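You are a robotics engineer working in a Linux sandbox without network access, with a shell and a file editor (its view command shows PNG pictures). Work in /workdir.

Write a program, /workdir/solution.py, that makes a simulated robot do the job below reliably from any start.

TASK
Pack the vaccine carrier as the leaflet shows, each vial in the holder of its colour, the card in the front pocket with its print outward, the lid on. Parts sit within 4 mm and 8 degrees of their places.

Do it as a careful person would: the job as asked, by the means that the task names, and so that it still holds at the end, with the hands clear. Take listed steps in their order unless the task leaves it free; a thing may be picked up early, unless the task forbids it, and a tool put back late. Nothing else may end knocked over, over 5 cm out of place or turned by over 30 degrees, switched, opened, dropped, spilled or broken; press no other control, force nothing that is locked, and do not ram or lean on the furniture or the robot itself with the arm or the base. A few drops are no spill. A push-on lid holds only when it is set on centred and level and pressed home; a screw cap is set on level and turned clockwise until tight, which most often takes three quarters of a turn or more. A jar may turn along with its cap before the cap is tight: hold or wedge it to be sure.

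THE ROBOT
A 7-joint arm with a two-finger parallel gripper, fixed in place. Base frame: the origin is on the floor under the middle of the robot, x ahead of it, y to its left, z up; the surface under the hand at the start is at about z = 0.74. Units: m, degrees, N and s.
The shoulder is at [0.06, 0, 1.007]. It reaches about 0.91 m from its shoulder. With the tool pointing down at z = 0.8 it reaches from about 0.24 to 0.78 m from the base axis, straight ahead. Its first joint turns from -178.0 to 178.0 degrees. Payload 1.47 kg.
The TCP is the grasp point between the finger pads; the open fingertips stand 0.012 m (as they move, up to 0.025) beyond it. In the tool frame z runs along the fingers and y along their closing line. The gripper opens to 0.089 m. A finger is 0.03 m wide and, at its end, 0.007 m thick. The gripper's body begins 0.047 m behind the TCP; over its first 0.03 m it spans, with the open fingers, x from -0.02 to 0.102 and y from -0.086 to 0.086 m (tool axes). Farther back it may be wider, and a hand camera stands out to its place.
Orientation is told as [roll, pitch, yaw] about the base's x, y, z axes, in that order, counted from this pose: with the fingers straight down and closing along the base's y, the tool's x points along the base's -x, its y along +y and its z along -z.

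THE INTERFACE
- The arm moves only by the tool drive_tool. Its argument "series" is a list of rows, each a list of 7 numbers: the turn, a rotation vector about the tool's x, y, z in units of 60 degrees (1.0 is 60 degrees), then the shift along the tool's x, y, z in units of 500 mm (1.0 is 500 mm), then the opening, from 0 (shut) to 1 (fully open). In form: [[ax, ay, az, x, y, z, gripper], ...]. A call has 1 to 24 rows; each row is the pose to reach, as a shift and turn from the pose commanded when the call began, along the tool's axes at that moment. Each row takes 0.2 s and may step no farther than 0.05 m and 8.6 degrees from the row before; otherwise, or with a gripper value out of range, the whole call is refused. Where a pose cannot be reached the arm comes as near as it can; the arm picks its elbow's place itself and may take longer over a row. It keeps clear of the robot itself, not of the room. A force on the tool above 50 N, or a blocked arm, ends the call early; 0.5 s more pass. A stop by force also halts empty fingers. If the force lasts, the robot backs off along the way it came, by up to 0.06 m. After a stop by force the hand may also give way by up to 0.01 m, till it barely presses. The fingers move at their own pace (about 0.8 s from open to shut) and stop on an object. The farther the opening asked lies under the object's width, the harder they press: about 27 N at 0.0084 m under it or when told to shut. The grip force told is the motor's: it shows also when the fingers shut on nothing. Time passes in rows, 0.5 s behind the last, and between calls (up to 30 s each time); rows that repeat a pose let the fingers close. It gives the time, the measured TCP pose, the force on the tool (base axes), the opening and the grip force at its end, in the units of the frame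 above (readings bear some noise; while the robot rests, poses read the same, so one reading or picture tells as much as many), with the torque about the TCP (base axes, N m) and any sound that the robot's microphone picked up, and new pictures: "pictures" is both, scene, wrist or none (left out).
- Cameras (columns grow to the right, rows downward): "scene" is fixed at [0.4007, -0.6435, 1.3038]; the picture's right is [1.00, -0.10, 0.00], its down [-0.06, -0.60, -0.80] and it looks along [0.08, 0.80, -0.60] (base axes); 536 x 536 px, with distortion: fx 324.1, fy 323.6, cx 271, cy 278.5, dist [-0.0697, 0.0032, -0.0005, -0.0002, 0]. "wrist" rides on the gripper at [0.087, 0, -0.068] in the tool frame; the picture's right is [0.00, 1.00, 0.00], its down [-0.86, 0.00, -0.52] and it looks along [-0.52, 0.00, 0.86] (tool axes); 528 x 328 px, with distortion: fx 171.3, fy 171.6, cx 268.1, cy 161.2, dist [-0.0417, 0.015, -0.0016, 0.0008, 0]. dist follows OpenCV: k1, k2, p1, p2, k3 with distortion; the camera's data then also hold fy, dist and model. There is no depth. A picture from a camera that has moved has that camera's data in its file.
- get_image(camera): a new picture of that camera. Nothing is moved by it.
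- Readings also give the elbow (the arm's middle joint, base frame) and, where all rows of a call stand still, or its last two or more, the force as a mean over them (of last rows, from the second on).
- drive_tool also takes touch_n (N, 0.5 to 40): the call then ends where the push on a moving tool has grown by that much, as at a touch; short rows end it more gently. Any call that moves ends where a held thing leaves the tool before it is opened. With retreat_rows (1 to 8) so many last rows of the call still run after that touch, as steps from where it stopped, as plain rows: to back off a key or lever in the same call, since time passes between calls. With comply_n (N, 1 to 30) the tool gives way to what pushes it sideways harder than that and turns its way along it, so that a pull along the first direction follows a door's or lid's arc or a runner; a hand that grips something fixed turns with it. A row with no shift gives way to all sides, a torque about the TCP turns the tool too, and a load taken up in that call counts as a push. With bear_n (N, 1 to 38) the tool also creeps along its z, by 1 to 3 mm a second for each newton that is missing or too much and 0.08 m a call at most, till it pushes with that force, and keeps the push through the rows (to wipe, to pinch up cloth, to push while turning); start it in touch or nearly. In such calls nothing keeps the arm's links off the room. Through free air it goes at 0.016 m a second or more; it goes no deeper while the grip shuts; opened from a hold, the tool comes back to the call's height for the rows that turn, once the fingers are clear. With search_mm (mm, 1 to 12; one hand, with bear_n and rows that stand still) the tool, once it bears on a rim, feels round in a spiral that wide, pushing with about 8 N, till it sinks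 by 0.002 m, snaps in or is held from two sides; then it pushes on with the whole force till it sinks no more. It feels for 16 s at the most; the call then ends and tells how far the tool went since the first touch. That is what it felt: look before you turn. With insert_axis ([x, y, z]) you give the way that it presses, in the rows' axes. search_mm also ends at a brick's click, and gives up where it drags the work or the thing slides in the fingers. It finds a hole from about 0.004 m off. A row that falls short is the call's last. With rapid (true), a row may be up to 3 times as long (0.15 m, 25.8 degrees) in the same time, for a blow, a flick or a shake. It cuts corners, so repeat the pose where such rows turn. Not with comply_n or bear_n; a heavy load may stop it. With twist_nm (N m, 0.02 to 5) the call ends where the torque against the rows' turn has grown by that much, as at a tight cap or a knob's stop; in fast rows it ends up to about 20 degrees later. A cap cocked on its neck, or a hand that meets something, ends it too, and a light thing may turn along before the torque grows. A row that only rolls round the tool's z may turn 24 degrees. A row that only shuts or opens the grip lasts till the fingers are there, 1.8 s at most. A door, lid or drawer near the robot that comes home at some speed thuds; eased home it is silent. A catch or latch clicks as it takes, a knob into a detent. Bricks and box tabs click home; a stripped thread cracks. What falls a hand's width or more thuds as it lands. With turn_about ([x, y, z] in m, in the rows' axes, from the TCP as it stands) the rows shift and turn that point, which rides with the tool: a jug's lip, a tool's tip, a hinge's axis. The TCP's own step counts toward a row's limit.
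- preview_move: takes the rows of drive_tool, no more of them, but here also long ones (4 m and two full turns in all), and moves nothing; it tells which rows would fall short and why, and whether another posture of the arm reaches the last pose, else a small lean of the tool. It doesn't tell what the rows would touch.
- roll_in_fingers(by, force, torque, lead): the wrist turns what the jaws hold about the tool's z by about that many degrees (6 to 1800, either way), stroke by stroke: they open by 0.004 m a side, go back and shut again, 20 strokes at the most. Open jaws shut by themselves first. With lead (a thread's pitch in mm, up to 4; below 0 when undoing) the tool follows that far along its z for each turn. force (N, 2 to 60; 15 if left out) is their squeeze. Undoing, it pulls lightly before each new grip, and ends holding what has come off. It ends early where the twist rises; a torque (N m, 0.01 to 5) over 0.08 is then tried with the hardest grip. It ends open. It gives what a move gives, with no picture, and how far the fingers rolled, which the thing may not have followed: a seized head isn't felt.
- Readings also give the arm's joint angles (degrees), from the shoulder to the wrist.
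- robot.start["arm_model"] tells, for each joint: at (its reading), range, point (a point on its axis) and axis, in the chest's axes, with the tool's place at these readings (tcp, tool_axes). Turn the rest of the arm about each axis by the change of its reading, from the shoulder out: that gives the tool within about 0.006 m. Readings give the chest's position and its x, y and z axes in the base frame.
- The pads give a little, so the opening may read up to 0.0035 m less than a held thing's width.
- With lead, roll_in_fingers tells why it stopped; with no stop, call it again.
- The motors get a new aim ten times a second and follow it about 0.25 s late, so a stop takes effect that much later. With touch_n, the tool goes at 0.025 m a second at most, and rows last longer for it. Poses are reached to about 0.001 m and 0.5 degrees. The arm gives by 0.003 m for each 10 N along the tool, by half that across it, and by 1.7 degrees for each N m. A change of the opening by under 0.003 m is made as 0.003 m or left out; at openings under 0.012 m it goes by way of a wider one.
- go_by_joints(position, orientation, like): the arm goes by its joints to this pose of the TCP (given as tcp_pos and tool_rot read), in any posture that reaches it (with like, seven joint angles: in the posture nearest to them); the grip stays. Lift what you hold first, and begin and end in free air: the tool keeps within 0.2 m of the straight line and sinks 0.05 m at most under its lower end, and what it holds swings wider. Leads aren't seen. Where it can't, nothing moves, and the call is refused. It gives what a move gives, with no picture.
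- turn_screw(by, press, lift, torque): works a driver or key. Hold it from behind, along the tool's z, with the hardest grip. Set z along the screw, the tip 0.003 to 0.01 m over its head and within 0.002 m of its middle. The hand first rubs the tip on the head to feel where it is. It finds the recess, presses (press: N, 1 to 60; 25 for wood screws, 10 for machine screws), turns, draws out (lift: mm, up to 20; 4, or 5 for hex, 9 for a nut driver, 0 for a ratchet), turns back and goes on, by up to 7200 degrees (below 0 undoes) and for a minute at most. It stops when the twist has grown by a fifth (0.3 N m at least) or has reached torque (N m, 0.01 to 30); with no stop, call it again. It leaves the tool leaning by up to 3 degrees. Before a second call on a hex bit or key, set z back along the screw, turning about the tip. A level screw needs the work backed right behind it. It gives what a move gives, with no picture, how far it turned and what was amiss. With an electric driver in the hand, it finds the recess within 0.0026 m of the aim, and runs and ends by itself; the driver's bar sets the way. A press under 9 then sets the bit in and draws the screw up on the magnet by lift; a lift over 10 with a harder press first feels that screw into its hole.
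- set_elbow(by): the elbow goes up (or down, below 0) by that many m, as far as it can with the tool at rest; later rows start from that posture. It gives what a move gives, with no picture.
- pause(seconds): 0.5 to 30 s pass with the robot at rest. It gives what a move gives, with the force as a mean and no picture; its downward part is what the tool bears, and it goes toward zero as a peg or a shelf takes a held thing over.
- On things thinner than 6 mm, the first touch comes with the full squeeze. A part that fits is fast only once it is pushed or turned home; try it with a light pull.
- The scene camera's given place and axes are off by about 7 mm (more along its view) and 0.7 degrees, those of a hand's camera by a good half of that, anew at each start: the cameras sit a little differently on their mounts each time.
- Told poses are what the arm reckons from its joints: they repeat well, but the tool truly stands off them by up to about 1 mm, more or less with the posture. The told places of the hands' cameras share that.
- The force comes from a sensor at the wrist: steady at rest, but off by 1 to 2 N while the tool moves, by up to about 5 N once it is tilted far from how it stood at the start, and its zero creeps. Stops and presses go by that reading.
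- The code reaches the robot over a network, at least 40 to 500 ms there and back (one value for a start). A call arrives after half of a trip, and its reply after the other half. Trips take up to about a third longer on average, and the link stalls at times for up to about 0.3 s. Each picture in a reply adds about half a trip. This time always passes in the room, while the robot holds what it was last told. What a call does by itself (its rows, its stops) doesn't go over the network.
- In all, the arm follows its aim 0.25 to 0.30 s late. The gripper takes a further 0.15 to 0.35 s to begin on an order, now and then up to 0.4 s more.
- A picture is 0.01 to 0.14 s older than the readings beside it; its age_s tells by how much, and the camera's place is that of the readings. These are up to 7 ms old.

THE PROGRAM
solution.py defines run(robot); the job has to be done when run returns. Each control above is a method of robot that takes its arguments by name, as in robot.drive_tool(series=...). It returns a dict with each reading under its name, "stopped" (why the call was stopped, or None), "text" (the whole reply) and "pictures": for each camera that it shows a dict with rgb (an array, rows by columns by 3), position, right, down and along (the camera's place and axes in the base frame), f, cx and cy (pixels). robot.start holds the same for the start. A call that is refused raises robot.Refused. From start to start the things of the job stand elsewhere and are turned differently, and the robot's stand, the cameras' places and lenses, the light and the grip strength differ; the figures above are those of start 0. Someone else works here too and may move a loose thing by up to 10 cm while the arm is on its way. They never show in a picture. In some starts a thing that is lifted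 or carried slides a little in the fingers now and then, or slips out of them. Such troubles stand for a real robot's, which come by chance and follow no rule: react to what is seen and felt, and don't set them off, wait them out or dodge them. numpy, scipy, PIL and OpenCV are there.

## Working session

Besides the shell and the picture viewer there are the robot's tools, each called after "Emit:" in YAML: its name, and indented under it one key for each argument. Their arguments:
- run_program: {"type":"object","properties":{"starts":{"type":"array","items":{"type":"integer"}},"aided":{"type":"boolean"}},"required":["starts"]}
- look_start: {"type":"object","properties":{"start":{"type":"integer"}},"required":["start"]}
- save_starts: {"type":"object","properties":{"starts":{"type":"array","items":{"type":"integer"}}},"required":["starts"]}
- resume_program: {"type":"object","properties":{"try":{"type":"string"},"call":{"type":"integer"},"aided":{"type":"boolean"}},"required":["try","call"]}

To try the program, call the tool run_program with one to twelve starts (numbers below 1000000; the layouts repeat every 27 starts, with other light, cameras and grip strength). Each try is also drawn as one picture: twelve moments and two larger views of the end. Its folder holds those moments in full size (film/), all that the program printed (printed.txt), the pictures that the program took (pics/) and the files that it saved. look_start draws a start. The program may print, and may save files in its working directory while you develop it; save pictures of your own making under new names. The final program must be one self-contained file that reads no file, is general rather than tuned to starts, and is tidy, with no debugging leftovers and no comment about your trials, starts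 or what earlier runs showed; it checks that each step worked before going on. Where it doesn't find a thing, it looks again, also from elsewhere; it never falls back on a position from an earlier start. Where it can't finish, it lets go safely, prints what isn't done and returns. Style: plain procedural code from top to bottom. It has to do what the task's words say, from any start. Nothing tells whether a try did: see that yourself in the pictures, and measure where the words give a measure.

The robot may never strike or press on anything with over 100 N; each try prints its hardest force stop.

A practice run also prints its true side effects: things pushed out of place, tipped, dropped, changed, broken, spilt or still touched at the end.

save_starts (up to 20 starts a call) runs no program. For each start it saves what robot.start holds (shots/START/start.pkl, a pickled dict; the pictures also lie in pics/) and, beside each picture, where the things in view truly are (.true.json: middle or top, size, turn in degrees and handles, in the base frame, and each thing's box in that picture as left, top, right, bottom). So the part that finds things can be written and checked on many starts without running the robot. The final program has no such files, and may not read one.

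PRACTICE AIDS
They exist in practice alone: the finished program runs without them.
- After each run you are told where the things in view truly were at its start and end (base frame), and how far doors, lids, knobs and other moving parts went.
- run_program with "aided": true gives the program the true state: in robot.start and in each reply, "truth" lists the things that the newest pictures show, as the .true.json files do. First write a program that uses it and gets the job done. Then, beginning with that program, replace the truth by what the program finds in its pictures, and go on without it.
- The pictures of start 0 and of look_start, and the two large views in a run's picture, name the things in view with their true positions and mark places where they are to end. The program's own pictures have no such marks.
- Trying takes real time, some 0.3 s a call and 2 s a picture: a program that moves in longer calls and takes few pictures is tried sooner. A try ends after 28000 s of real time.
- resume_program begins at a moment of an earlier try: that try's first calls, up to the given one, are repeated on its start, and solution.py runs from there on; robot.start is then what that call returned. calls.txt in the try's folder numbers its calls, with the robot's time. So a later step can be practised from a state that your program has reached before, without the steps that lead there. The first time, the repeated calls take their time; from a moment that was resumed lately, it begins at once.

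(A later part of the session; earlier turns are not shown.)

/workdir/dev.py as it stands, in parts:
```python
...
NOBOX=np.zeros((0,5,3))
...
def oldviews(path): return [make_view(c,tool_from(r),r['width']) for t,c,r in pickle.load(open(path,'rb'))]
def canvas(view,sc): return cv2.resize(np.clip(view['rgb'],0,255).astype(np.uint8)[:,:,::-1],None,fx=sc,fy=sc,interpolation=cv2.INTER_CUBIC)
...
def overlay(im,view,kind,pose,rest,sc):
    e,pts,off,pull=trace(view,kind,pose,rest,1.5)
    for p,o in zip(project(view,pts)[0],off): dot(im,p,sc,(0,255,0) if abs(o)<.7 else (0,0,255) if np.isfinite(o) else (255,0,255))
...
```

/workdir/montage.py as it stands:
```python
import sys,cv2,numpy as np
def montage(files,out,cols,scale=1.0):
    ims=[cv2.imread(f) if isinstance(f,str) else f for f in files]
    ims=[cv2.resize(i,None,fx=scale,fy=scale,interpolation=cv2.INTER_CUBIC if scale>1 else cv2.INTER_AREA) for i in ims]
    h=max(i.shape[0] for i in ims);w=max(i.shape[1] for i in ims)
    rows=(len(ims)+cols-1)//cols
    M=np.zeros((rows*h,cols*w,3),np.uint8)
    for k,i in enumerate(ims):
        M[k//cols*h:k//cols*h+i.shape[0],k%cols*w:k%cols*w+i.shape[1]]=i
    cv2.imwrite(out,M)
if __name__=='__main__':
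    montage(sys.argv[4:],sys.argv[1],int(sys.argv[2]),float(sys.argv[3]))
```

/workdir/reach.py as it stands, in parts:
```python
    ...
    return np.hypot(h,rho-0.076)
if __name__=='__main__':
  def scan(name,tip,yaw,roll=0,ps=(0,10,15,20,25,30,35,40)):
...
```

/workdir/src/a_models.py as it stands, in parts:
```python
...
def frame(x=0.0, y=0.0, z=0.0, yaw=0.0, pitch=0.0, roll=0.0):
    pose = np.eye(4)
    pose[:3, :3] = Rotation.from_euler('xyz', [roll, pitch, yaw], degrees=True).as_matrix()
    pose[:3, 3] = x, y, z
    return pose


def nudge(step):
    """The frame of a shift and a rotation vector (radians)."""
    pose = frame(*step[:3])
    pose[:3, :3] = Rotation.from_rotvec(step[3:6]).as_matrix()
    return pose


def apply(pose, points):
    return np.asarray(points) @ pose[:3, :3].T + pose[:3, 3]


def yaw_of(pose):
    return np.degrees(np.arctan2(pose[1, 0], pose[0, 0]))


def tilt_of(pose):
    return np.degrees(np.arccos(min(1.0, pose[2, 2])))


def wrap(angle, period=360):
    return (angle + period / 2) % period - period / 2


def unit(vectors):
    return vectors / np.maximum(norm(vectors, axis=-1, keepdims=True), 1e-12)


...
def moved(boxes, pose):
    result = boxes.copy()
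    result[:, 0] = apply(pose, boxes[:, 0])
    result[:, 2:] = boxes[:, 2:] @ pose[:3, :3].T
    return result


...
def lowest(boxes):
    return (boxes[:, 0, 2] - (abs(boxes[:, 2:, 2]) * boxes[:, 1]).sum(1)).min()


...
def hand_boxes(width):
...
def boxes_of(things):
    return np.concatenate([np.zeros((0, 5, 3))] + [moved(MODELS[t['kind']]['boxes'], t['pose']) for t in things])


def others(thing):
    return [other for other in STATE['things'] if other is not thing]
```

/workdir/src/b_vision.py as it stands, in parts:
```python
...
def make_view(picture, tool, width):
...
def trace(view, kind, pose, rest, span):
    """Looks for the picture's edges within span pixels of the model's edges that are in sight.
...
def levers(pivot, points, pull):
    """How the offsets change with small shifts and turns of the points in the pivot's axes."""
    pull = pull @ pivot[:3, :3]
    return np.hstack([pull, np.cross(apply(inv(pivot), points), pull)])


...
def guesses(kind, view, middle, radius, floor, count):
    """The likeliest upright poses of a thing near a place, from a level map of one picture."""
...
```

```bash
cd /workdir && cat > src/c_motion.py <<'E'
# ---------------------------------------------------------------- moving the arm

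REACH, FULL_OPENING = 0.638, 0.0897


def note(reply):
    STATE['reply'] = reply
    STATE['tool'] = frame(*reply['tcp_pos'], *reply['tool_rot'][::-1]) @ DOWN
    if STATE['held']:
        STATE['held']['pose'] = STATE['tool'] @ STATE['held']['hold']
    return reply


def stretch(tool):
    """How far this tool pose stretches the arm, from the shoulder to the wrist."""
    wrist = tool[:3, 3] - 0.247 * tool[:3, 2] - STATE['shoulder']
    along = wrist @ tool[:3, 2]
    return np.hypot(along, norm(wrist - along * tool[:3, 2]) - 0.076)


def within_reach(tool):
    while stretch(tool) > REACH + 0.002 and tool[0, 3] > 0.2:
        tool = frame(x=-0.001) @ tool
    return tool


def outward(point):
    """The heading over this point that leaves the last joint in the middle of its range."""
    return 180 + np.degrees(np.arctan2(point[1], point[0] - STATE['shoulder'][0]))


def coordinates(tool, last_joint=0.0):
    """Place, heading, pitch and roll; the heading is counted the way the last joint can turn."""
    roll, pitch, heading = Rotation.from_matrix((tool @ DOWN)[:3, :3]).as_euler('xyz', degrees=True)
    middle = outward(tool[:3, 3]) - last_joint
    return np.array([*tool[:3, 3], middle + wrap(heading - middle), pitch, roll])


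def drive(poses, **options):
    rows = []
    for pose in poses:
        step = inv(STATE['tool']) @ pose
        turn = Rotation.from_matrix(step[:3, :3]).as_rotvec(degrees=True)
        rows.append([float(value) for value in (*turn / 60, *step[:3, 3] / 0.5, STATE['opening'] / FULL_OPENING)])
    return note(STATE['robot'].drive_tool(series=rows, **options))


def glide(goal, pace=0.04, **options):
    """Moves along a straight line, pace m a row at the most. Tells whether it ran without a stop."""
    for _ in range(12):
        start = coordinates(STATE['tool'], STATE['reply']['joint angles'][6])
        change = coordinates(goal) - start
        count = max(norm(change[:3]) / pace, (abs(change[3]) + norm(change[4:])) / 7.5, 1)
        shares = np.linspace(0, 1, int(np.ceil(count)) + 1)[1:]
        if pace > 0.01 and count > 1:
            shares = np.cumsum(np.hstack([0.3, 0.7, np.ones(len(shares) - 1), 0.7, 0.3]))
            shares /= shares[-1]
        poses = [within_reach(frame(*(start + share * change)) @ DOWN) for share in shares[:22]]
        if drive(poses + poses[-1:], **options)['stopped']:
            return False
        if len(shares) <= 22:
            return True
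    return False


def set_opening(width):
    STATE['opening'] = float(np.clip(width, 0, FULL_OPENING))
    return drive([STATE['tool']] * 3)['width']


def raised(tool, height):
    return frame(z=height) @ tool


def overhead(tool):
    """The tool pose, raised till the hand and its load pass over everything on the table."""
    boxes = hand_boxes(STATE['opening'])
    held = STATE['held']
    if held:
        boxes = np.concatenate([boxes, moved(MODELS[held['kind']]['boxes'], held['hold'])])
    top = max([STATE['table'] + RIM] + [-lowest(moved(boxes_of([thing]), DOWN)) for thing in others(held)])
    return raised(tool, max(0.0, top + 0.025 - lowest(moved(boxes, tool))))


def travel(goal):
    """Goes up, across and down to a pose. Tells whether it got there without a stop."""
    above_here, above_goal = overhead(STATE['tool']), overhead(goal)
    if above_here[2, 3] > STATE['tool'][2, 3] + 0.002 and not glide(above_here):
        return False
    if not glide(above_goal):
        return False
    return above_goal[2, 3] < goal[2, 3] + 0.001 or glide(goal)


def look():
    picture = STATE['robot'].get_image(camera='wrist')['pictures']['wrist']
    return make_view(picture, STATE['tool'], STATE['reply']['width'])


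def watch(point, distance, heading, pitch, roll=0.0):
    """Takes a picture with the point in the clear part of the wrist camera's view."""
    tool = frame(*point, heading, pitch, roll) @ DOWN
    travel(tool @ frame(*(np.array([0.26, 0, -0.966]) * distance - STATE['camera'])))
    return look()


E
cat > src/d_find.py <<'E'
# ---------------------------------------------------------------- finding the things

TRAY = 0.004
CALIBRATION_VIEWS = ((-115, 5, 0.27), (-65, 28, 0.20), (15, 0, 0.23), (65, 28, 0.20), (115, 8, 0.26))
STATIONS = (((-0.27, -0.36), (-0.02, -0.30), (-0.15, 0.38), (0.02, 0.28)),
            ((0.12, -0.42), (-0.12, -0.48), (-0.25, 0.05), (-0.22, 0.25), (-0.10, 0.52)))


def standing(kind, shift=0.008, height=0.004):
    """The freedom of a thing that stands upright."""
    return shift, shift, height, 0, 0, 600 * shift if MODELS[kind]['period'] else 0


def merit(result):
    return result['edges'] * (0.5 + 0.5 * result['colour']) * (result['seen'] >= 10)


def search(kind, views, middle, radius, known, count=1):
    """The best fits of a kind near a place that do not stand in a known thing or in each other."""
    rest, results, chosen = boxes_of(known), [], []
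    floor = STATE['table'] + (0 if kind in ('carrier', 'lid') else TRAY)
    for view in views:
        for pose in guesses(kind, view, middle, radius, floor, count + 2 + 3 * (kind in COUNTS)):
            if gap(moved(MODELS[kind]['boxes'], pose), rest) > -0.008:
                results.append(fit(kind, pose, views, rest, standing(kind), spans=(4, 2.5, 1.5)))
        chosen = []
        for result in sorted(results, key=merit, reverse=True):
            boxes = moved(MODELS[kind]['boxes'], result['pose'])
            level = abs(result['pose'][2, 3] - floor) < 0.01
            if merit(result) > 0.45 and level and len(chosen) < count and gap(boxes, boxes_of(chosen)) > -0.004:
                chosen.append(dict(result, kind=kind, packed=False))
        if len(chosen) == count and merit(chosen[-1]) > 0.8:
            break
    return chosen


def find_carrier():
    """Finds the carrier and, on it, the table's height and how the wrist camera sits on its mount."""
    for x, y in (0.60, 0.12), (0.55, -0.15), (0.50, 0.38):
        point = np.array([x, y, STATE['table']])
        view = watch(point, 0.45, outward(point), 22)
        found = search('carrier', [view], point, 0.25, [])
        if found:
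            break
    else:
        return None
    carrier = found[0]
    point = apply(carrier['pose'], [0, 0, RIM])
    views = [view] + [watch(point, distance, outward(point) + turn, pitch) for turn, pitch, distance in CALIBRATION_VIEWS]
    for spans in (6, 4, 3), (2, 1.5):
        carrier.update(fit('carrier', carrier['pose'], views, boxes_of([]), standing('carrier'), spans=spans, calibrate=True))
    STATE['table'] = carrier['pose'][2, 3]
    return carrier if merit(carrier) > 0.6 else None


def missing(kind):
    return COUNTS.get(kind, 1) - sum(thing['kind'] == kind for thing in STATE['things'])


def survey():
    """Looks over the table, from more places if need be, till every part is known."""
    middle, views = STATE['carrier']['pose'][:3, 3], []
    for stations in STATIONS:
        for x, y in stations:
            point = middle + [x, y, 0.04]
            views.append(watch(point, 0.33, outward(point), 22))
        for kind in MODELS:
            for side in -0.28, 0.30:
                if missing(kind):
                    near = sorted(views, key=lambda view: abs(view['told'][1, 3] - middle[1] - side))
                    near = [view for view in near if abs(view['told'][1, 3] - middle[1] - side) < 0.36]
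                    STATE['things'] += search(kind, near, middle + [-0.05, side, 0], 0.31, STATE['things'], missing(kind))
        if not any(map(missing, MODELS)):
            break


E
cat > src/z_run.py <<'E'
def run(robot):
    picture = robot.start['pictures']['wrist']
    STATE.update(robot=robot, things=[], held=None, mount=np.eye(4), table=0.74, opening=FULL_OPENING,
                 shoulder=np.add(robot.start['chest position'], robot.start['arm_model']['point'][1]))
    note(robot.start)
    STATE['camera'] = apply(inv(STATE['tool']), picture['position'])
    STATE['carrier'] = find_carrier()
    STATE['things'].append(STATE['carrier'])
    survey()
E
cat > tail.py <<'E'


# ======== dev logging
import pickle as _pk, time as _tm, traceback as _tb, copy as _cp
_LOG=[];_TXT=[]
def dbg(*a): _TXT.append(' '.join(str(x) for x in a))
def ps(T): return '(%.4f %.4f %.4f y%.1f t%.1f)'%(*T[:3,3],yaw_of(T),tilt_of(T))
def rs(r): return ps(r['pose'])+' e%.2f c%.2f n%d'%(r['edges'],r['colour'],r['seen'])
def _snapstate():
    s={k:v for k,v in STATE.items() if k not in('robot','reply')}
    return _cp.deepcopy(s)
def _look():
    r=STATE['robot'].get_image(camera='wrist');pic=r['pictures']['wrist']
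    v=make_view(pic,STATE['tool'],STATE['reply']['width']);v['id']=len(_LOG)
    who='/'.join(f.name for f in _tb.extract_stack()[-5:-1] if f.name not in('run','_run0','<module>'))
    _LOG.append(dict(pic=pic,tool=STATE['tool'],width=STATE['reply']['width'],state=_snapstate(),who=who,truth=r.get('truth'),call=_N[0]))
    dbg('LOOK',v['id'],who,'call',_N[0],np.round(coordinates(STATE['tool']),3).tolist(),'q',STATE['reply']['joint angles'])
    _N[0]+=1
    return v
look=_look
_N=[1]
_drive0=drive
def drive(poses,**o):
    r=_drive0(poses,**o);_N[0]+=1
    err=norm(STATE['tool'][:3,3]-poses[-1][:3,3])
    if r['stopped'] or err>.003 or o: dbg('  drive',_N[0]-1,o,'t',r['time_s'],'stop',r['stopped'],'err %.4f'%err,r['tcp_pos'],'F',r['contact_force'],'w',r['width'],'q',r['joint angles'] if err>.003 and not r['stopped'] else '')
    for k in r:
        if 'sound' in k or 'hear' in k: dbg('  SOUND',_N[0]-1,r[k])
    return r
_fit0=fit
def fit(kind,pose,views,*a,**k):
    r=_fit0(kind,pose,views,*a,**k)
    who=_tb.extract_stack()[-2].name
    if who!='search':
        d=inv(pose)@r['pose']
        dbg('  fit',who,kind,[v.get('id') for v in views],rs(r),'d',np.round(d[:3,3]*1000,1).tolist(),np.round(Rotation.from_matrix(d[:3,:3]).as_rotvec(degrees=True),1).tolist())
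    return r
_search0=search
def search(kind,views,*a,**k):
    r=_search0(kind,views,*a,**k)
    dbg('  search',kind,[v.get('id') for v in views],'; '.join(rs(x) for x in r))
    return r
_run0=run
def run(robot):
    t=_tm.process_time()
    try: _run0(robot)
    except Exception: print(_tb.format_exc());dbg(_tb.format_exc())
    dbg('END cpu %.0f time'%(_tm.process_time()-t),STATE['reply']['time_s'],'calls',_N[0],'mount',np.round(STATE['mount'][:3,3]*1000,2),np.round(Rotation.from_matrix(STATE['mount'][:3,:3]).as_rotvec()*1000,1))
    _pk.dump(dict(log=_LOG,end=_snapstate()),open('log.pkl','wb'));open('dbg.txt','w').write('\n'.join(_TXT)+'\n')
    print(_TXT[-1]);print('missing',[k for k in MODELS if missing(k)])
E
cat > build.sh <<'E'
#!/bin/bash
cd /workdir
cat src/[a-z]_*.py > solution.py
if [ "$1" != clean ]; then cat tail.py >> solution.py; fi
python3 -c "import ast;ast.parse(open('/workdir/solution.py').read())" && wc -l solution.py
E
chmod +x build.sh && ./build.sh
```

```text
709 solution.py
```

Emit:
run_program:
  starts: [0,3]

```text
start 0: the program ran to its end; ended at 69 s after 32 calls; force stops 0; side effects: none; picture: runs/009_start0/film.png
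truly, at the start (base frame, m): vaccine carrier middle [0.613, 0.043, 0.814], turned -89.0 degrees; coolant pack middle [0.471, -0.181, 0.799], turned -90.0 degrees; coolant pack middle [0.533, -0.181, 0.799], turned -90.0 degrees; coolant pack middle [0.595, -0.181, 0.799], turned -90.0 degrees; coolant pack middle [0.657, -0.181, 0.799], turned -90.0 degrees; green vial holder middle [0.494, 0.451, 0.758], turned -92.0 degrees; green-capped vial middle [0.441, 0.505, 0.767], turned -122.0 degrees; green-capped vial middle [0.436, 0.395, 0.767], turned -97.0 degrees; green-capped vial middle [0.435, 0.358, 0.767], turned -72.0 degrees; green-capped vial middle [0.432, 0.284, 0.767], turned -47.0 degrees; orange vial holder middle [0.487, 0.295, 0.758], turned -92.0 degrees; orange-capped vial middle [0.439, 0.468, 0.767], turned -122.0 degrees; orange-capped vial middle [0.438, 0.432, 0.767], turned -97.0 degrees; orange-capped vial middle [0.433, 0.321, 0.767], turned -72.0 degrees; orange-capped vial middle [0.43, 0.247, 0.767], turned -47.0 degrees; carrier thermometer middle [0.512, -0.301, 0.769], turned -90.0 degrees
truly, at the end (base frame, m): vaccine carrier middle [0.613, 0.043, 0.814], turned -89.0 degrees; coolant pack middle [0.471, -0.181, 0.799], turned -90.0 degrees; coolant pack middle [0.533, -0.181, 0.799], turned -90.0 degrees; coolant pack middle [0.595, -0.181, 0.799], turned -90.0 degrees; coolant pack middle [0.657, -0.181, 0.799], turned -90.0 degrees; green vial holder middle [0.494, 0.451, 0.758], turned -92.0 degrees; green-capped vial middle [0.441, 0.505, 0.767], turned -122.0 degrees; green-capped vial middle [0.436, 0.395, 0.767], turned -97.0 degrees; green-capped vial middle [0.435, 0.358, 0.767], turned -72.0 degrees; green-capped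 vial middle [0.432, 0.284, 0.767], turned -47.0 degrees; orange vial holder middle [0.487, 0.295, 0.758], turned -92.0 degrees; orange-capped vial middle [0.439, 0.468, 0.767], turned -122.0 degrees; orange-capped vial middle [0.438, 0.432, 0.767], turned -97.0 degrees; orange-capped vial middle [0.433, 0.321, 0.767], turned -72.0 degrees; orange-capped vial middle [0.43, 0.247, 0.767], turned -47.0 degrees; carrier thermometer middle [0.512, -0.301, 0.769], turned -90.0 degrees
END cpu 7 time 69.2 calls 33 mount [ 1.62  0.46 -4.75] [ 3.4 -3.7  4. ]
missing []

start 3: the program ran to its end; ended at 53 s after 22 calls; force stops 0; side effects: none; picture: runs/009_start3/film.png
truly, at the start (base frame, m): vaccine carrier middle [0.694, 0.093, 0.814], turned -89.0 degrees; coolant pack middle [0.573, -0.142, 0.799], turned -90.0 degrees; coolant pack middle [0.635, -0.141, 0.799], turned -90.0 degrees; coolant pack middle [0.697, -0.141, 0.799], turned -90.0 degrees; coolant pack middle [0.759, -0.14, 0.799], turned -90.0 degrees; green vial holder middle [0.585, 0.483, 0.758], turned -88.0 degrees; green-capped vial middle [0.528, 0.533, 0.767], turned -118.0 degrees; green-capped vial middle [0.532, 0.423, 0.767], turned -93.0 degrees; green-capped vial middle [0.533, 0.386, 0.767], turned -68.0 degrees; green-capped vial middle [0.535, 0.312, 0.767], turned -43.0 degrees; orange vial holder middle [0.59, 0.327, 0.758], turned -88.0 degrees; orange-capped vial middle [0.529, 0.496, 0.767], turned -118.0 degrees; orange-capped vial middle [0.53, 0.46, 0.767], turned -93.0 degrees; orange-capped vial middle [0.534, 0.349, 0.767], turned -68.0 degrees; orange-capped vial middle [0.536, 0.275, 0.767], turned -43.0 degrees; carrier thermometer middle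 [0.508, -0.319, 0.765], turned -86.0 degrees
truly, at the end (base frame, m): vaccine carrier middle [0.694, 0.093, 0.814], turned -89.0 degrees; coolant pack middle [0.573, -0.142, 0.799], turned -90.0 degrees; coolant pack middle [0.635, -0.141, 0.799], turned -90.0 degrees; coolant pack middle [0.697, -0.141, 0.799], turned -90.0 degrees; coolant pack middle [0.759, -0.14, 0.799], turned -90.0 degrees; green vial holder middle [0.585, 0.483, 0.758], turned -88.0 degrees; green-capped vial middle [0.528, 0.533, 0.767], turned -118.0 degrees; green-capped vial middle [0.532, 0.423, 0.767], turned -93.0 degrees; green-capped vial middle [0.533, 0.386, 0.767], turned -68.0 degrees; green-capped vial middle [0.535, 0.312, 0.767], turned -43.0 degrees; orange vial holder middle [0.59, 0.327, 0.758], turned -88.0 degrees; orange-capped vial middle [0.529, 0.496, 0.767], turned -118.0 degrees; orange-capped vial middle [0.53, 0.46, 0.767], turned -93.0 degrees; orange-capped vial middle [0.534, 0.349, 0.767], turned -68.0 degrees; orange-capped vial middle [0.536, 0.275, 0.767], turned -43.0 degrees; carrier thermometer middle [0.508, -0.319, 0.765], turned -86.0 degrees
END cpu 6 time 52.6 calls 23 mount [0.58 2.77 5.22] [-7.9  5.1  4.7]
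missing []
```

```bash
cd /workdir && cut -c1-330 runs/009_start0/dbg.txt; cat > t2.py <<'E'
from dev import *
def load(run):
    D=pickle.load(open(f'/workdir/runs/{run}/log.pkl','rb'))
    STATE.update(D['end'])
    V=[make_view(l['pic'],l['tool'],l['width']) for l in D['log']]
    return D,V
if __name__=='__main__':
    D,V=load(sys.argv[1]);ims=[]
    for i in map(int,sys.argv[2].split(',')):
        im=canvas(V[i],1.5)
        for t in STATE['things']: overlay(im,V[i],t['kind'],t['pose'],boxes_of(others(t)),1.5)
        cv2.putText(im,str(i),(4,20),0,.7,(0,255,255),2);ims.append(im)
    montage(ims,'v/a.png',2)
E
python3 t2.py 009_start0 0,2,6,7,8,9
```

```text
LOOK 0 find_carrier/watch call 3 [0.493, 0.097, 1.092, 192.7, 21.8, 0.0] q [43.5, -26.6, -25.3, 126.6, -15.8, 56.6, 12.0]
  search carrier [0] (0.6152 0.0439 0.7352 y0.9 t0.0) e0.93 c1.00 n156
LOOK 1 find_carrier/watch call 5 [0.627, 0.075, 1.073, 69.3, 5.0, -0.1] q [29.1, 24.6, -28.1, 69.4, 6.7, 90.6, 113.7]
LOOK 2 find_carrier/watch call 7 [0.57, 0.122, 0.978, 119.7, 28.0, -0.2] q [44.5, 8.0, -21.7, 110.2, -28.4, 61.9, 96.9]
LOOK 3 find_carrier/watch call 9 [0.59, 0.035, 1.037, 199.3, 0.0, -0.1] q [27.4, 11.2, -26.6, 92.9, 5.2, 77.1, -19.2]
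LOOK 4 find_carrier/watch call 11 [0.584, -0.041, 0.977, 249.4, 27.9, -0.1] q [12.4, 9.1, -29.4, 109.0, 35.9, 65.8, -102.0]
LOOK 5 find_carrier/watch call 13 [0.637, 0.006, 1.062, 299.6, 7.7, 0.1] q [14.9, 26.9, -25.3, 67.0, 17.3, 93.0, -127.8]
  fit find_carrier carrier [0, 1, 2, 3, 4, 5] (0.6166 0.0432 0.7384 y0.5 t0.0) e0.95 c0.87 n938 d [1.5, -0.8, 3.3] [0.0, 0.0, -0.4]
  fit find_carrier carrier [0, 1, 2, 3, 4, 5] (0.6167 0.0432 0.7385 y0.5 t0.0) e0.97 c0.87 n938 d [0.0, -0.0, 0.1] [0.0, 0.0, 0.0]
LOOK 6 survey/watch call 16 [0.283, -0.246, 1.011, 132.2, 22.0, 0.4] q [-22.7, -50.7, -20.7, 154.4, -24.2, 54.1, 19.5]
LOOK 7 survey/watch call 18 [0.511, -0.216, 1.012, 154.4, 22.1, -0.3] q [-0.7, -11.5, -23.8, 128.5, -7.1, 40.2, 5.1]
LOOK 8 survey/watch call 20 [0.402, 0.355, 1.012, 225.9, 21.8, -0.3] q [36.8, -11.9, 8.8, 129.7, 3.3, 40.3, -2.4]
LOOK 9 survey/watch call 22 [0.554, 0.276, 1.012, 209.6, 22.0, 0.1] q [27.5, 2.0, 1.6, 114.9, 0.1, 41.1, -0.5]
  search lid [7, 6] 
  search lid [9, 8] (0.6703 0.3403 0.7357 y-0.1 t0.0) e0.96 c1.00 n166
  search pack [7, 6] (0.5968 -0.1808 0.7401 y179.9 t0.0) e0.82 c1.00 n98; (0.6588 -0.1810 0.7402 y-0.5 t0.0) e0.71 c1.00 n95; (0.4721 -0.1810 0.7417 y-0.3 t0.0) e0.74 c0.89 n98; (0.5347 -0.1809 0.7405 y-0.4 t0.0) e0.69 c1.00 n98
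  search green holder [7, 6] 
  search green holder [9, 8] (0.4940 0.4524 0.7407 y-2.5 t0.0) e0.97 c0.73 n132
  search orange holder [7, 6] 
  search orange holder [9, 8] (0.4870 0.2964 0.7409 y-2.6 t0.0) e0.97 c0.82 n132
  search green vial [7, 6] 
  search green vial [9, 8] (0.4411 0.5069 0.7418 y0.0 t0.0) e0.93 c0.94 n40; (0.4349 0.3589 0.7437 y0.0 t0.0) e1.00 c0.75 n30; (0.4312 0.2853 0.7431 y0.0 t0.0) e1.00 c0.72 n40; (0.4365 0.3956 0.7431 y0.0 t0.0) e0.97 c0.50 n37
  search orange vial [7, 6] 
  search orange vial [9, 8] (0.4399 0.4694 0.7432 y0.0 t0.0) e1.00 c1.00 n40; (0.4298 0.2481 0.7429 y0.0 t0.0) e1.00 c0.94 n40; (0.4383 0.4325 0.7433 y0.0 t0.0) e1.00 c0.94 n40; (0.4333 0.3221 0.7422 y0.0 t0.0) e1.00 c0.94 n40
  search thermometer [7, 6] 
  search thermometer [9, 8] 
  search card [7, 6] (0.4642 -0.3618 0.7419 y-0.7 t0.0) e0.94 c1.00 n78
  search cover [7, 6] (0.6194 -0.3419 0.7407 y-0.2 t0.0) e0.97 c1.00 n115
  drive 23 {} t 56.0 stop None err 0.0034 [0.6504, -0.3311, 1.0101] F [0.3, 0.0, 0.2] w 0.0887 q [-7.6, 26.0, -27.5, 85.9, 16.4, 49.4, -9.3]
LOOK 10 survey/watch call 24 [0.65, -0.331, 1.01, 150.5, 22.0, -0.3] q [-7.6, 26.0, -27.5, 85.9, 16.4, 49.4, -9.3]
LOOK 11 survey/watch call 26 [0.43, -0.369, 1.012, 135.0, 22.2, 0.1] q [-7.3, -7.9, -36.4, 124.2, -7.9, 40.1, 5.8]
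LOOK 12 survey/watch call 28 [0.275, 0.065, 1.012, 196.6, 21.9, -0.1] q [17.0, -78.2, -0.3, 165.4, -0.3, 70.8, 0.3]
LOOK 13 survey/watch call 30 [0.324, 0.232, 1.011, 221.3, 22.0, -0.1] q [32.6, -42.9, 7.5, 152.8, 8.1, 48.0, -6.4]
LOOK 14 survey/watch call 32 [0.457, 0.488, 1.012, 230.8, 22.1, -0.1] q [34.4, 14.7, 18.4, 99.7, -6.8, 44.4, 4.5]
  search thermometer [7, 6, 10, 11, 12] (0.5127 -0.3012 0.7413 y179.5 t0.0) e0.84 c0.10 n233
END cpu 7 time 69.2 calls 33 mount [ 1.62  0.46 -4.75] [ 3.4 -3.7  4. ]
```

View /workdir/v/a.png

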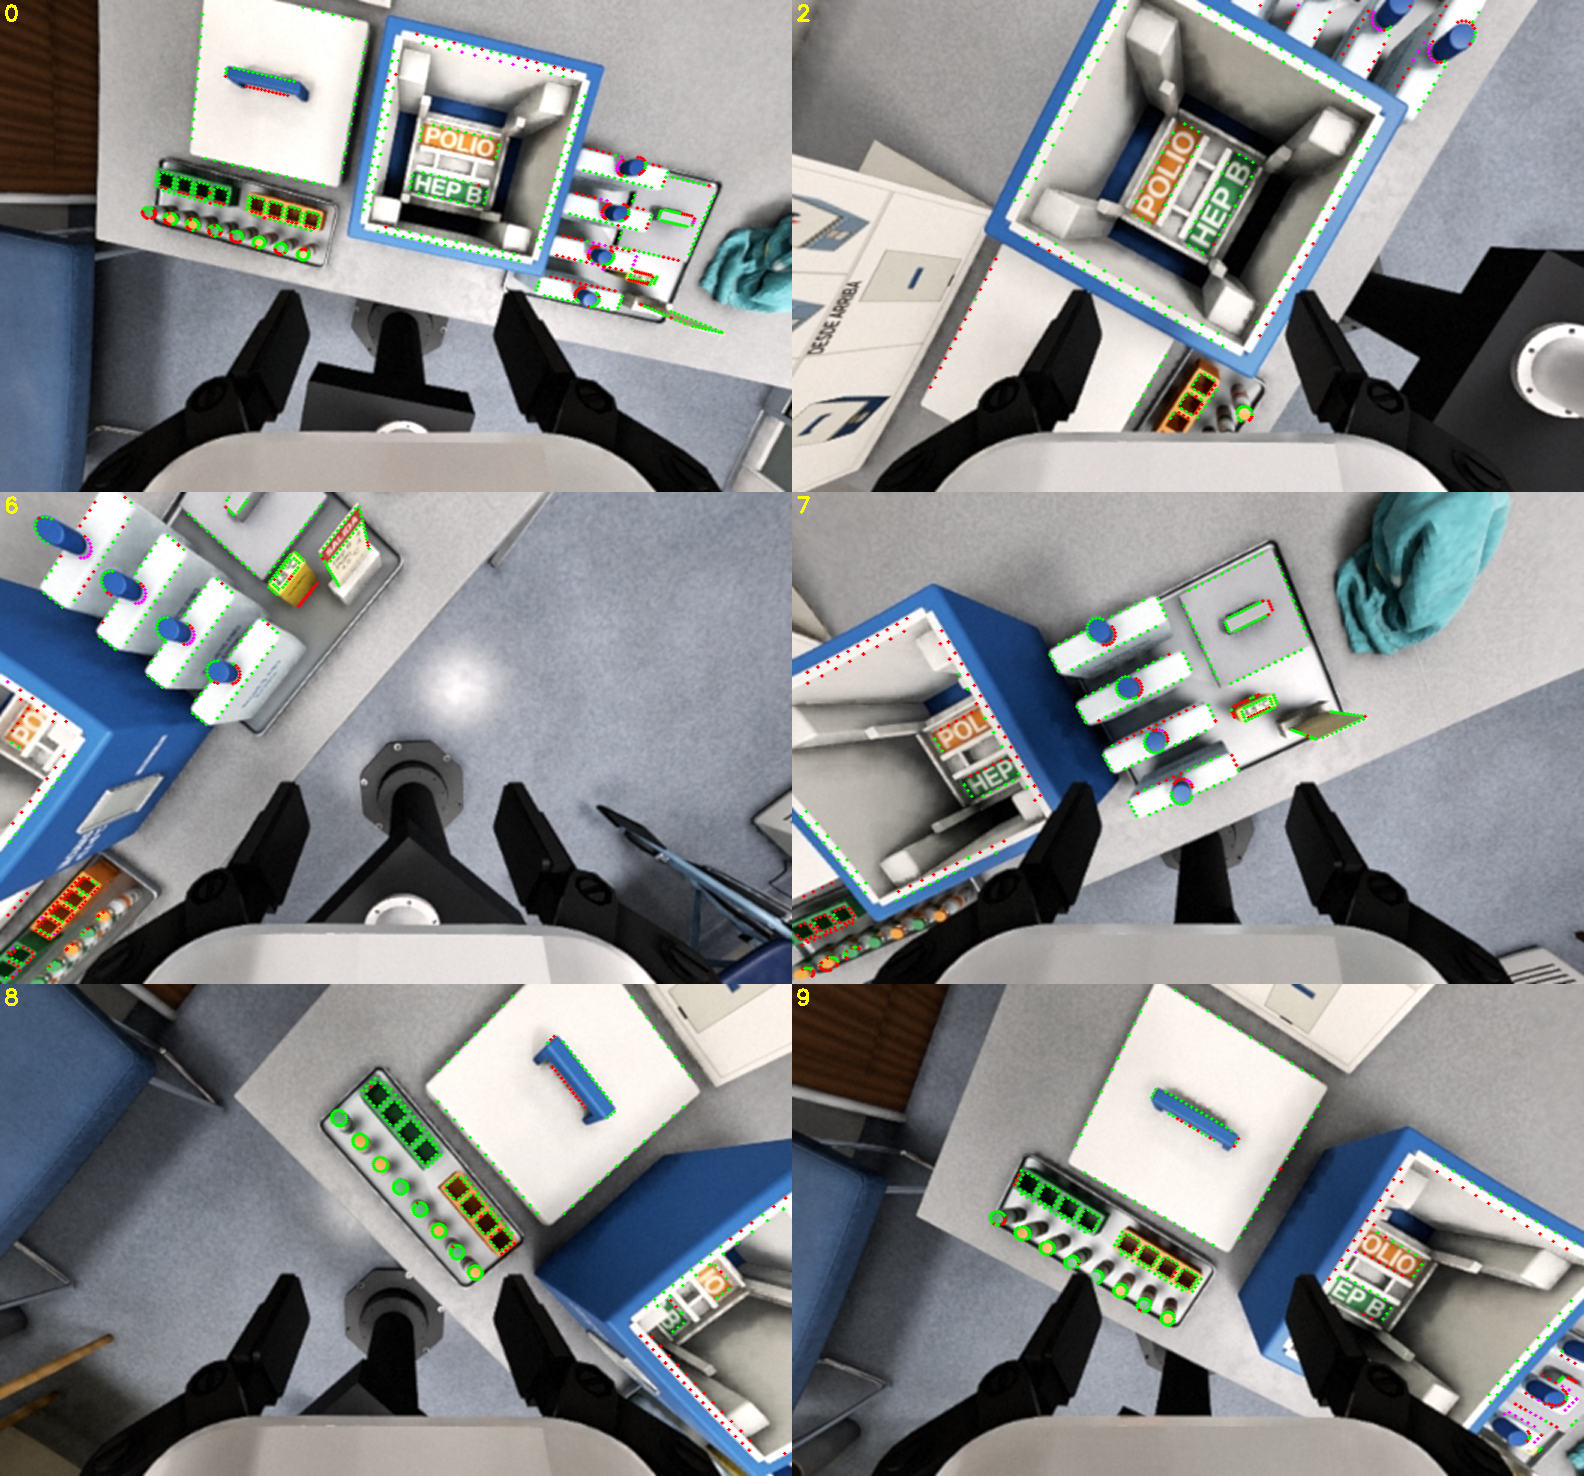

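```bash
cd /workdir && cat >> dev.py <<'E'
def load(run):
    D=pickle.load(open(f'/workdir/runs/{run}/log.pkl','rb'))
    STATE.update(D['end'])
    V=[dict(make_view(l['pic'],l['tool'],l['width']),id=i) for i,l in enumerate(D['log'])]
    return D,V
def dims(kind,cases,zs=.0005):
    """cases: (mount,pose,views,rest). Fits per group: dz, growth in x, growth in y (mm), with z of each case held."""
    M=MODELS[kind];E0=M['edges'].copy();G=int(E0[-1,GROUP])+1;g=E0[:,GROUP].astype(int)
    def basis(e):
        o=np.zeros((len(e),3,3));o[:,0,2]=1
        n=unit(np.cross(e[:,ALONG],[0,0,1]));vert=e[:,ALONG][:,2]!=0;n[vert]=[0,1,0]
        ref=e[:,POINT] if kind!='x' else 0
        n*=np.sign((n*ref).sum(1)+1e-12)[:,None]
        o[:,1,0]=n[:,0];o[:,2,1]=n[:,1];return o
    tot=np.zeros((G,3));poses=[c[1] for c in cases]
    for span in(3,3,2,1.5,1.5):
        A=[];b=[]
        for k,(mount,_,views,rest) in enumerate(cases):
            STATE['mount']=mount
            for v in views:
                e,p,off,pull=trace(v,kind,poses[k],rest,span);f=np.isfinite(off)
                if not f.any(): continue
                e,p,off,pull=e[f],p[f],off[f],pull[f]
                r=np.zeros((len(e),3*G+3*len(cases)));loc=pull@poses[k][:3,:3];B=np.einsum('nkj,nj->nk',basis(e),loc)
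                for j in range(3): r[np.arange(len(e)),3*e[:,GROUP].astype(int)+j]=B[:,j]
                r[:,3*G+3*k:3*G+3*k+3]=levers(poses[k],p,pull)[:,[0,1,5]]
                A.append(r);b.append(off)
        A=np.vstack(A);b=np.hstack(b);x=np.zeros(A.shape[1])
        for w in(2,1,.5,.4):
            W=1/(1+((b-A@x)/w)**2)/.25;x=np.linalg.solve(A.T*W@A+np.eye(len(x))/.01**2,A.T@(W*b))
        tot+=x[:3*G].reshape(G,3)
        M['edges']=E0.copy();M['edges'][:,POINT]+=np.einsum('nk,nkj->nj',tot[g],basis(E0))
        for k in range(len(cases)): s=x[3*G+3*k:][:3];poses[k]=poses[k]@nudge([s[0],s[1],0,0,0,s[2]])
    print(kind,'n',len(b),'mad %.2f'%np.median(abs(b-A@x)),'(dz,gx,gy) per group:',np.round(tot*1000,1).tolist());M['edges']=E0
E
cat > t3.py <<'E'
from dev import *
FREE=(.01,.01,.005,0,0,5)
cases={}
def add(kind,pose,views,z,rest=NOBOX):
    pose=pose.copy();pose[2,3]=z
    r=fit(kind,pose,views,rest,(.005,.005,0,0,0,3 if MODELS[kind]['period'] else 0))
    cases.setdefault(kind,[]).append((STATE['mount'].copy(),r['pose'],views,rest))
V=oldviews('runs/007_start2/log.pkl')
r=fit('carrier',frame(.527,.05,.74,3),V[:12],NOBOX,FREE,spans=(6,4,3,2,1.5),calibrate=True);z=r['pose'][2,3]
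add('carrier',r['pose'],V[:15],z)
for x in(.421,.483,.545,.607): add('pack',frame(x,-.1847),V[17:21],z+.004)
add('thermometer',frame(.4112,-.2995,0,125),V[21:28],z+.004);add('cover',frame(.569,-.345),V[25:29]+V[17:18],z+.004);add('card',frame(.4133,-.365),V[21:26],z+.004)
add('green holder',frame(.4432,.4363,0,178.3),V[29:33],z+.004);add('orange holder',frame(.4386,.2807,0,178.3),V[29:33],z+.004)
for p in((.3868,.3792),(.3857,.3423),(.39,.49)): add('green vial',frame(*p),V[29:33],z+.004)
for p in((.388,.416),(.389,.4526),(.3845,.3055)): add('orange vial',frame(*p),V[29:33],z+.004)
add('lid',frame(.6192,.34),V[29:37],z)
V=oldviews('runs/008_start4/log.pkl');STATE['mount']=np.eye(4)
r=fit('carrier',frame(.5755,.148,.74,2),V[27:33],NOBOX,FREE,spans=(6,4,3,2,1.5),calibrate=True);z=r['pose'][2,3];print(z)
add('carrier',r['pose'],V[27:33],z);add('card',frame(.415,-.265),V[16:22],z+.004);add('cover',frame(.57,-.245),V[22:27],z+.004)
for run in('009_start0','009_start3'):
    D,V=load(run)
    for t in STATE['things']:
        vs=V[:6] if t['kind']=='carrier' else [v for v in V[6:] if norm(v['told'][:2,3]-t['pose'][:2,3])<.25]
        add(t['kind'],t['pose'],vs,STATE['table']+(0 if t['kind'] in('carrier','lid') else .004),boxes_of(others(t)))
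for k,c in cases.items(): dims(k,c)
E
python3 t3.py
```

```text
0.7397687666314929Traceback (most recent call last):
  File "/workdir/t3.py", line 24, in <module>
    add(t['kind'],t['pose'],vs,STATE['table']+(0 if t['kind'] in('carrier','lid') else .004),boxes_of(others(t)))
    ~~~^^^^^^^^^^^^^^^^^^^^^^^^^^^^^^^^^^^^^^^^^^^^^^^^^^^^^^^^^^^^^^^^^^^^^^^^^^^^^^^^^^^^^^^^^^^^^^^^^^^^^^^^^^
  File "/workdir/t3.py", line 6, in add
    r=fit(kind,pose,views,rest,(.005,.005,0,0,0,3 if MODELS[kind]['period'] else 0))
  File "/workdir/src/b_vision.py", line 109, in fit
    rows, errors = np.vstack(rows) * scale, np.hstack(errors)
                   ~~~~~~~~~^^^^^^
    return _nx.concatenate(arrs, 0, dtype=dtype, casting=casting)
           ~~~~~~~~~~~~~~~^^^^^^^^^^^^^^^^^^^^^^^^^^^^^^^^^^^^^^^
ValueError: need at least one array to concatenate
```

```bash
cd /workdir && sed -i 's/t\[.pose.\]\[:2,3\])<.25\]/t["pose"][:2,3])<.32]/' t3.py && python3 t3.py
```

```text
0.7397687666314929
carrier n 4698 mad 0.14 (dz,gx,gy) per group: [[0.1, 0.5, 0.5], [-0.1, -0.0, 0.0], [0.4, -0.1, -0.3], [1.7, -0.7, -0.5]]
pack n 1676 mad 0.26 (dz,gx,gy) per group: [[-1.3, 0.1, -0.1], [2.4, -0.8, -1.2], [-0.7, -0.5, -0.7]]
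thermometer n 459 mad 0.24 (dz,gx,gy) per group: [[-0.4, -1.1, 0.0], [-1.7, 0.5, -0.2], [2.3, -1.2, -0.9]]
cover n 1157 mad 0.22 (dz,gx,gy) per group: [[-0.7, -0.3, -0.2], [-1.4, -0.5, -0.9]]
card n 522 mad 0.29 (dz,gx,gy) per group: [[-0.7, -0.5, 0.0], [0.0, 0.0, -0.3], [1.0, 1.1, 0.0]]
green holder n 647 mad 0.25 (dz,gx,gy) per group: [[-1.2, -0.5, 0.0], [-0.0, -0.7, -0.4]]
orange holder n 625 mad 0.23 (dz,gx,gy) per group: [[-0.8, -0.6, 0.0], [-0.9, -0.3, 0.1]]
green vial n 745 mad 0.21 (dz,gx,gy) per group: [[-0.9, 0.0, 0.0], [2.1, -0.1, 0.1]]
orange vial n 756 mad 0.20 (dz,gx,gy) per group: [[-0.4, 0.2, 0.0], [1.2, -0.1, 0.2]]
lid n 913 mad 0.15 (dz,gx,gy) per group: [[-2.0, -0.3, -0.5], [-2.3, -0.0, -1.0], [-0.9, -1.3, 0.0]]
```

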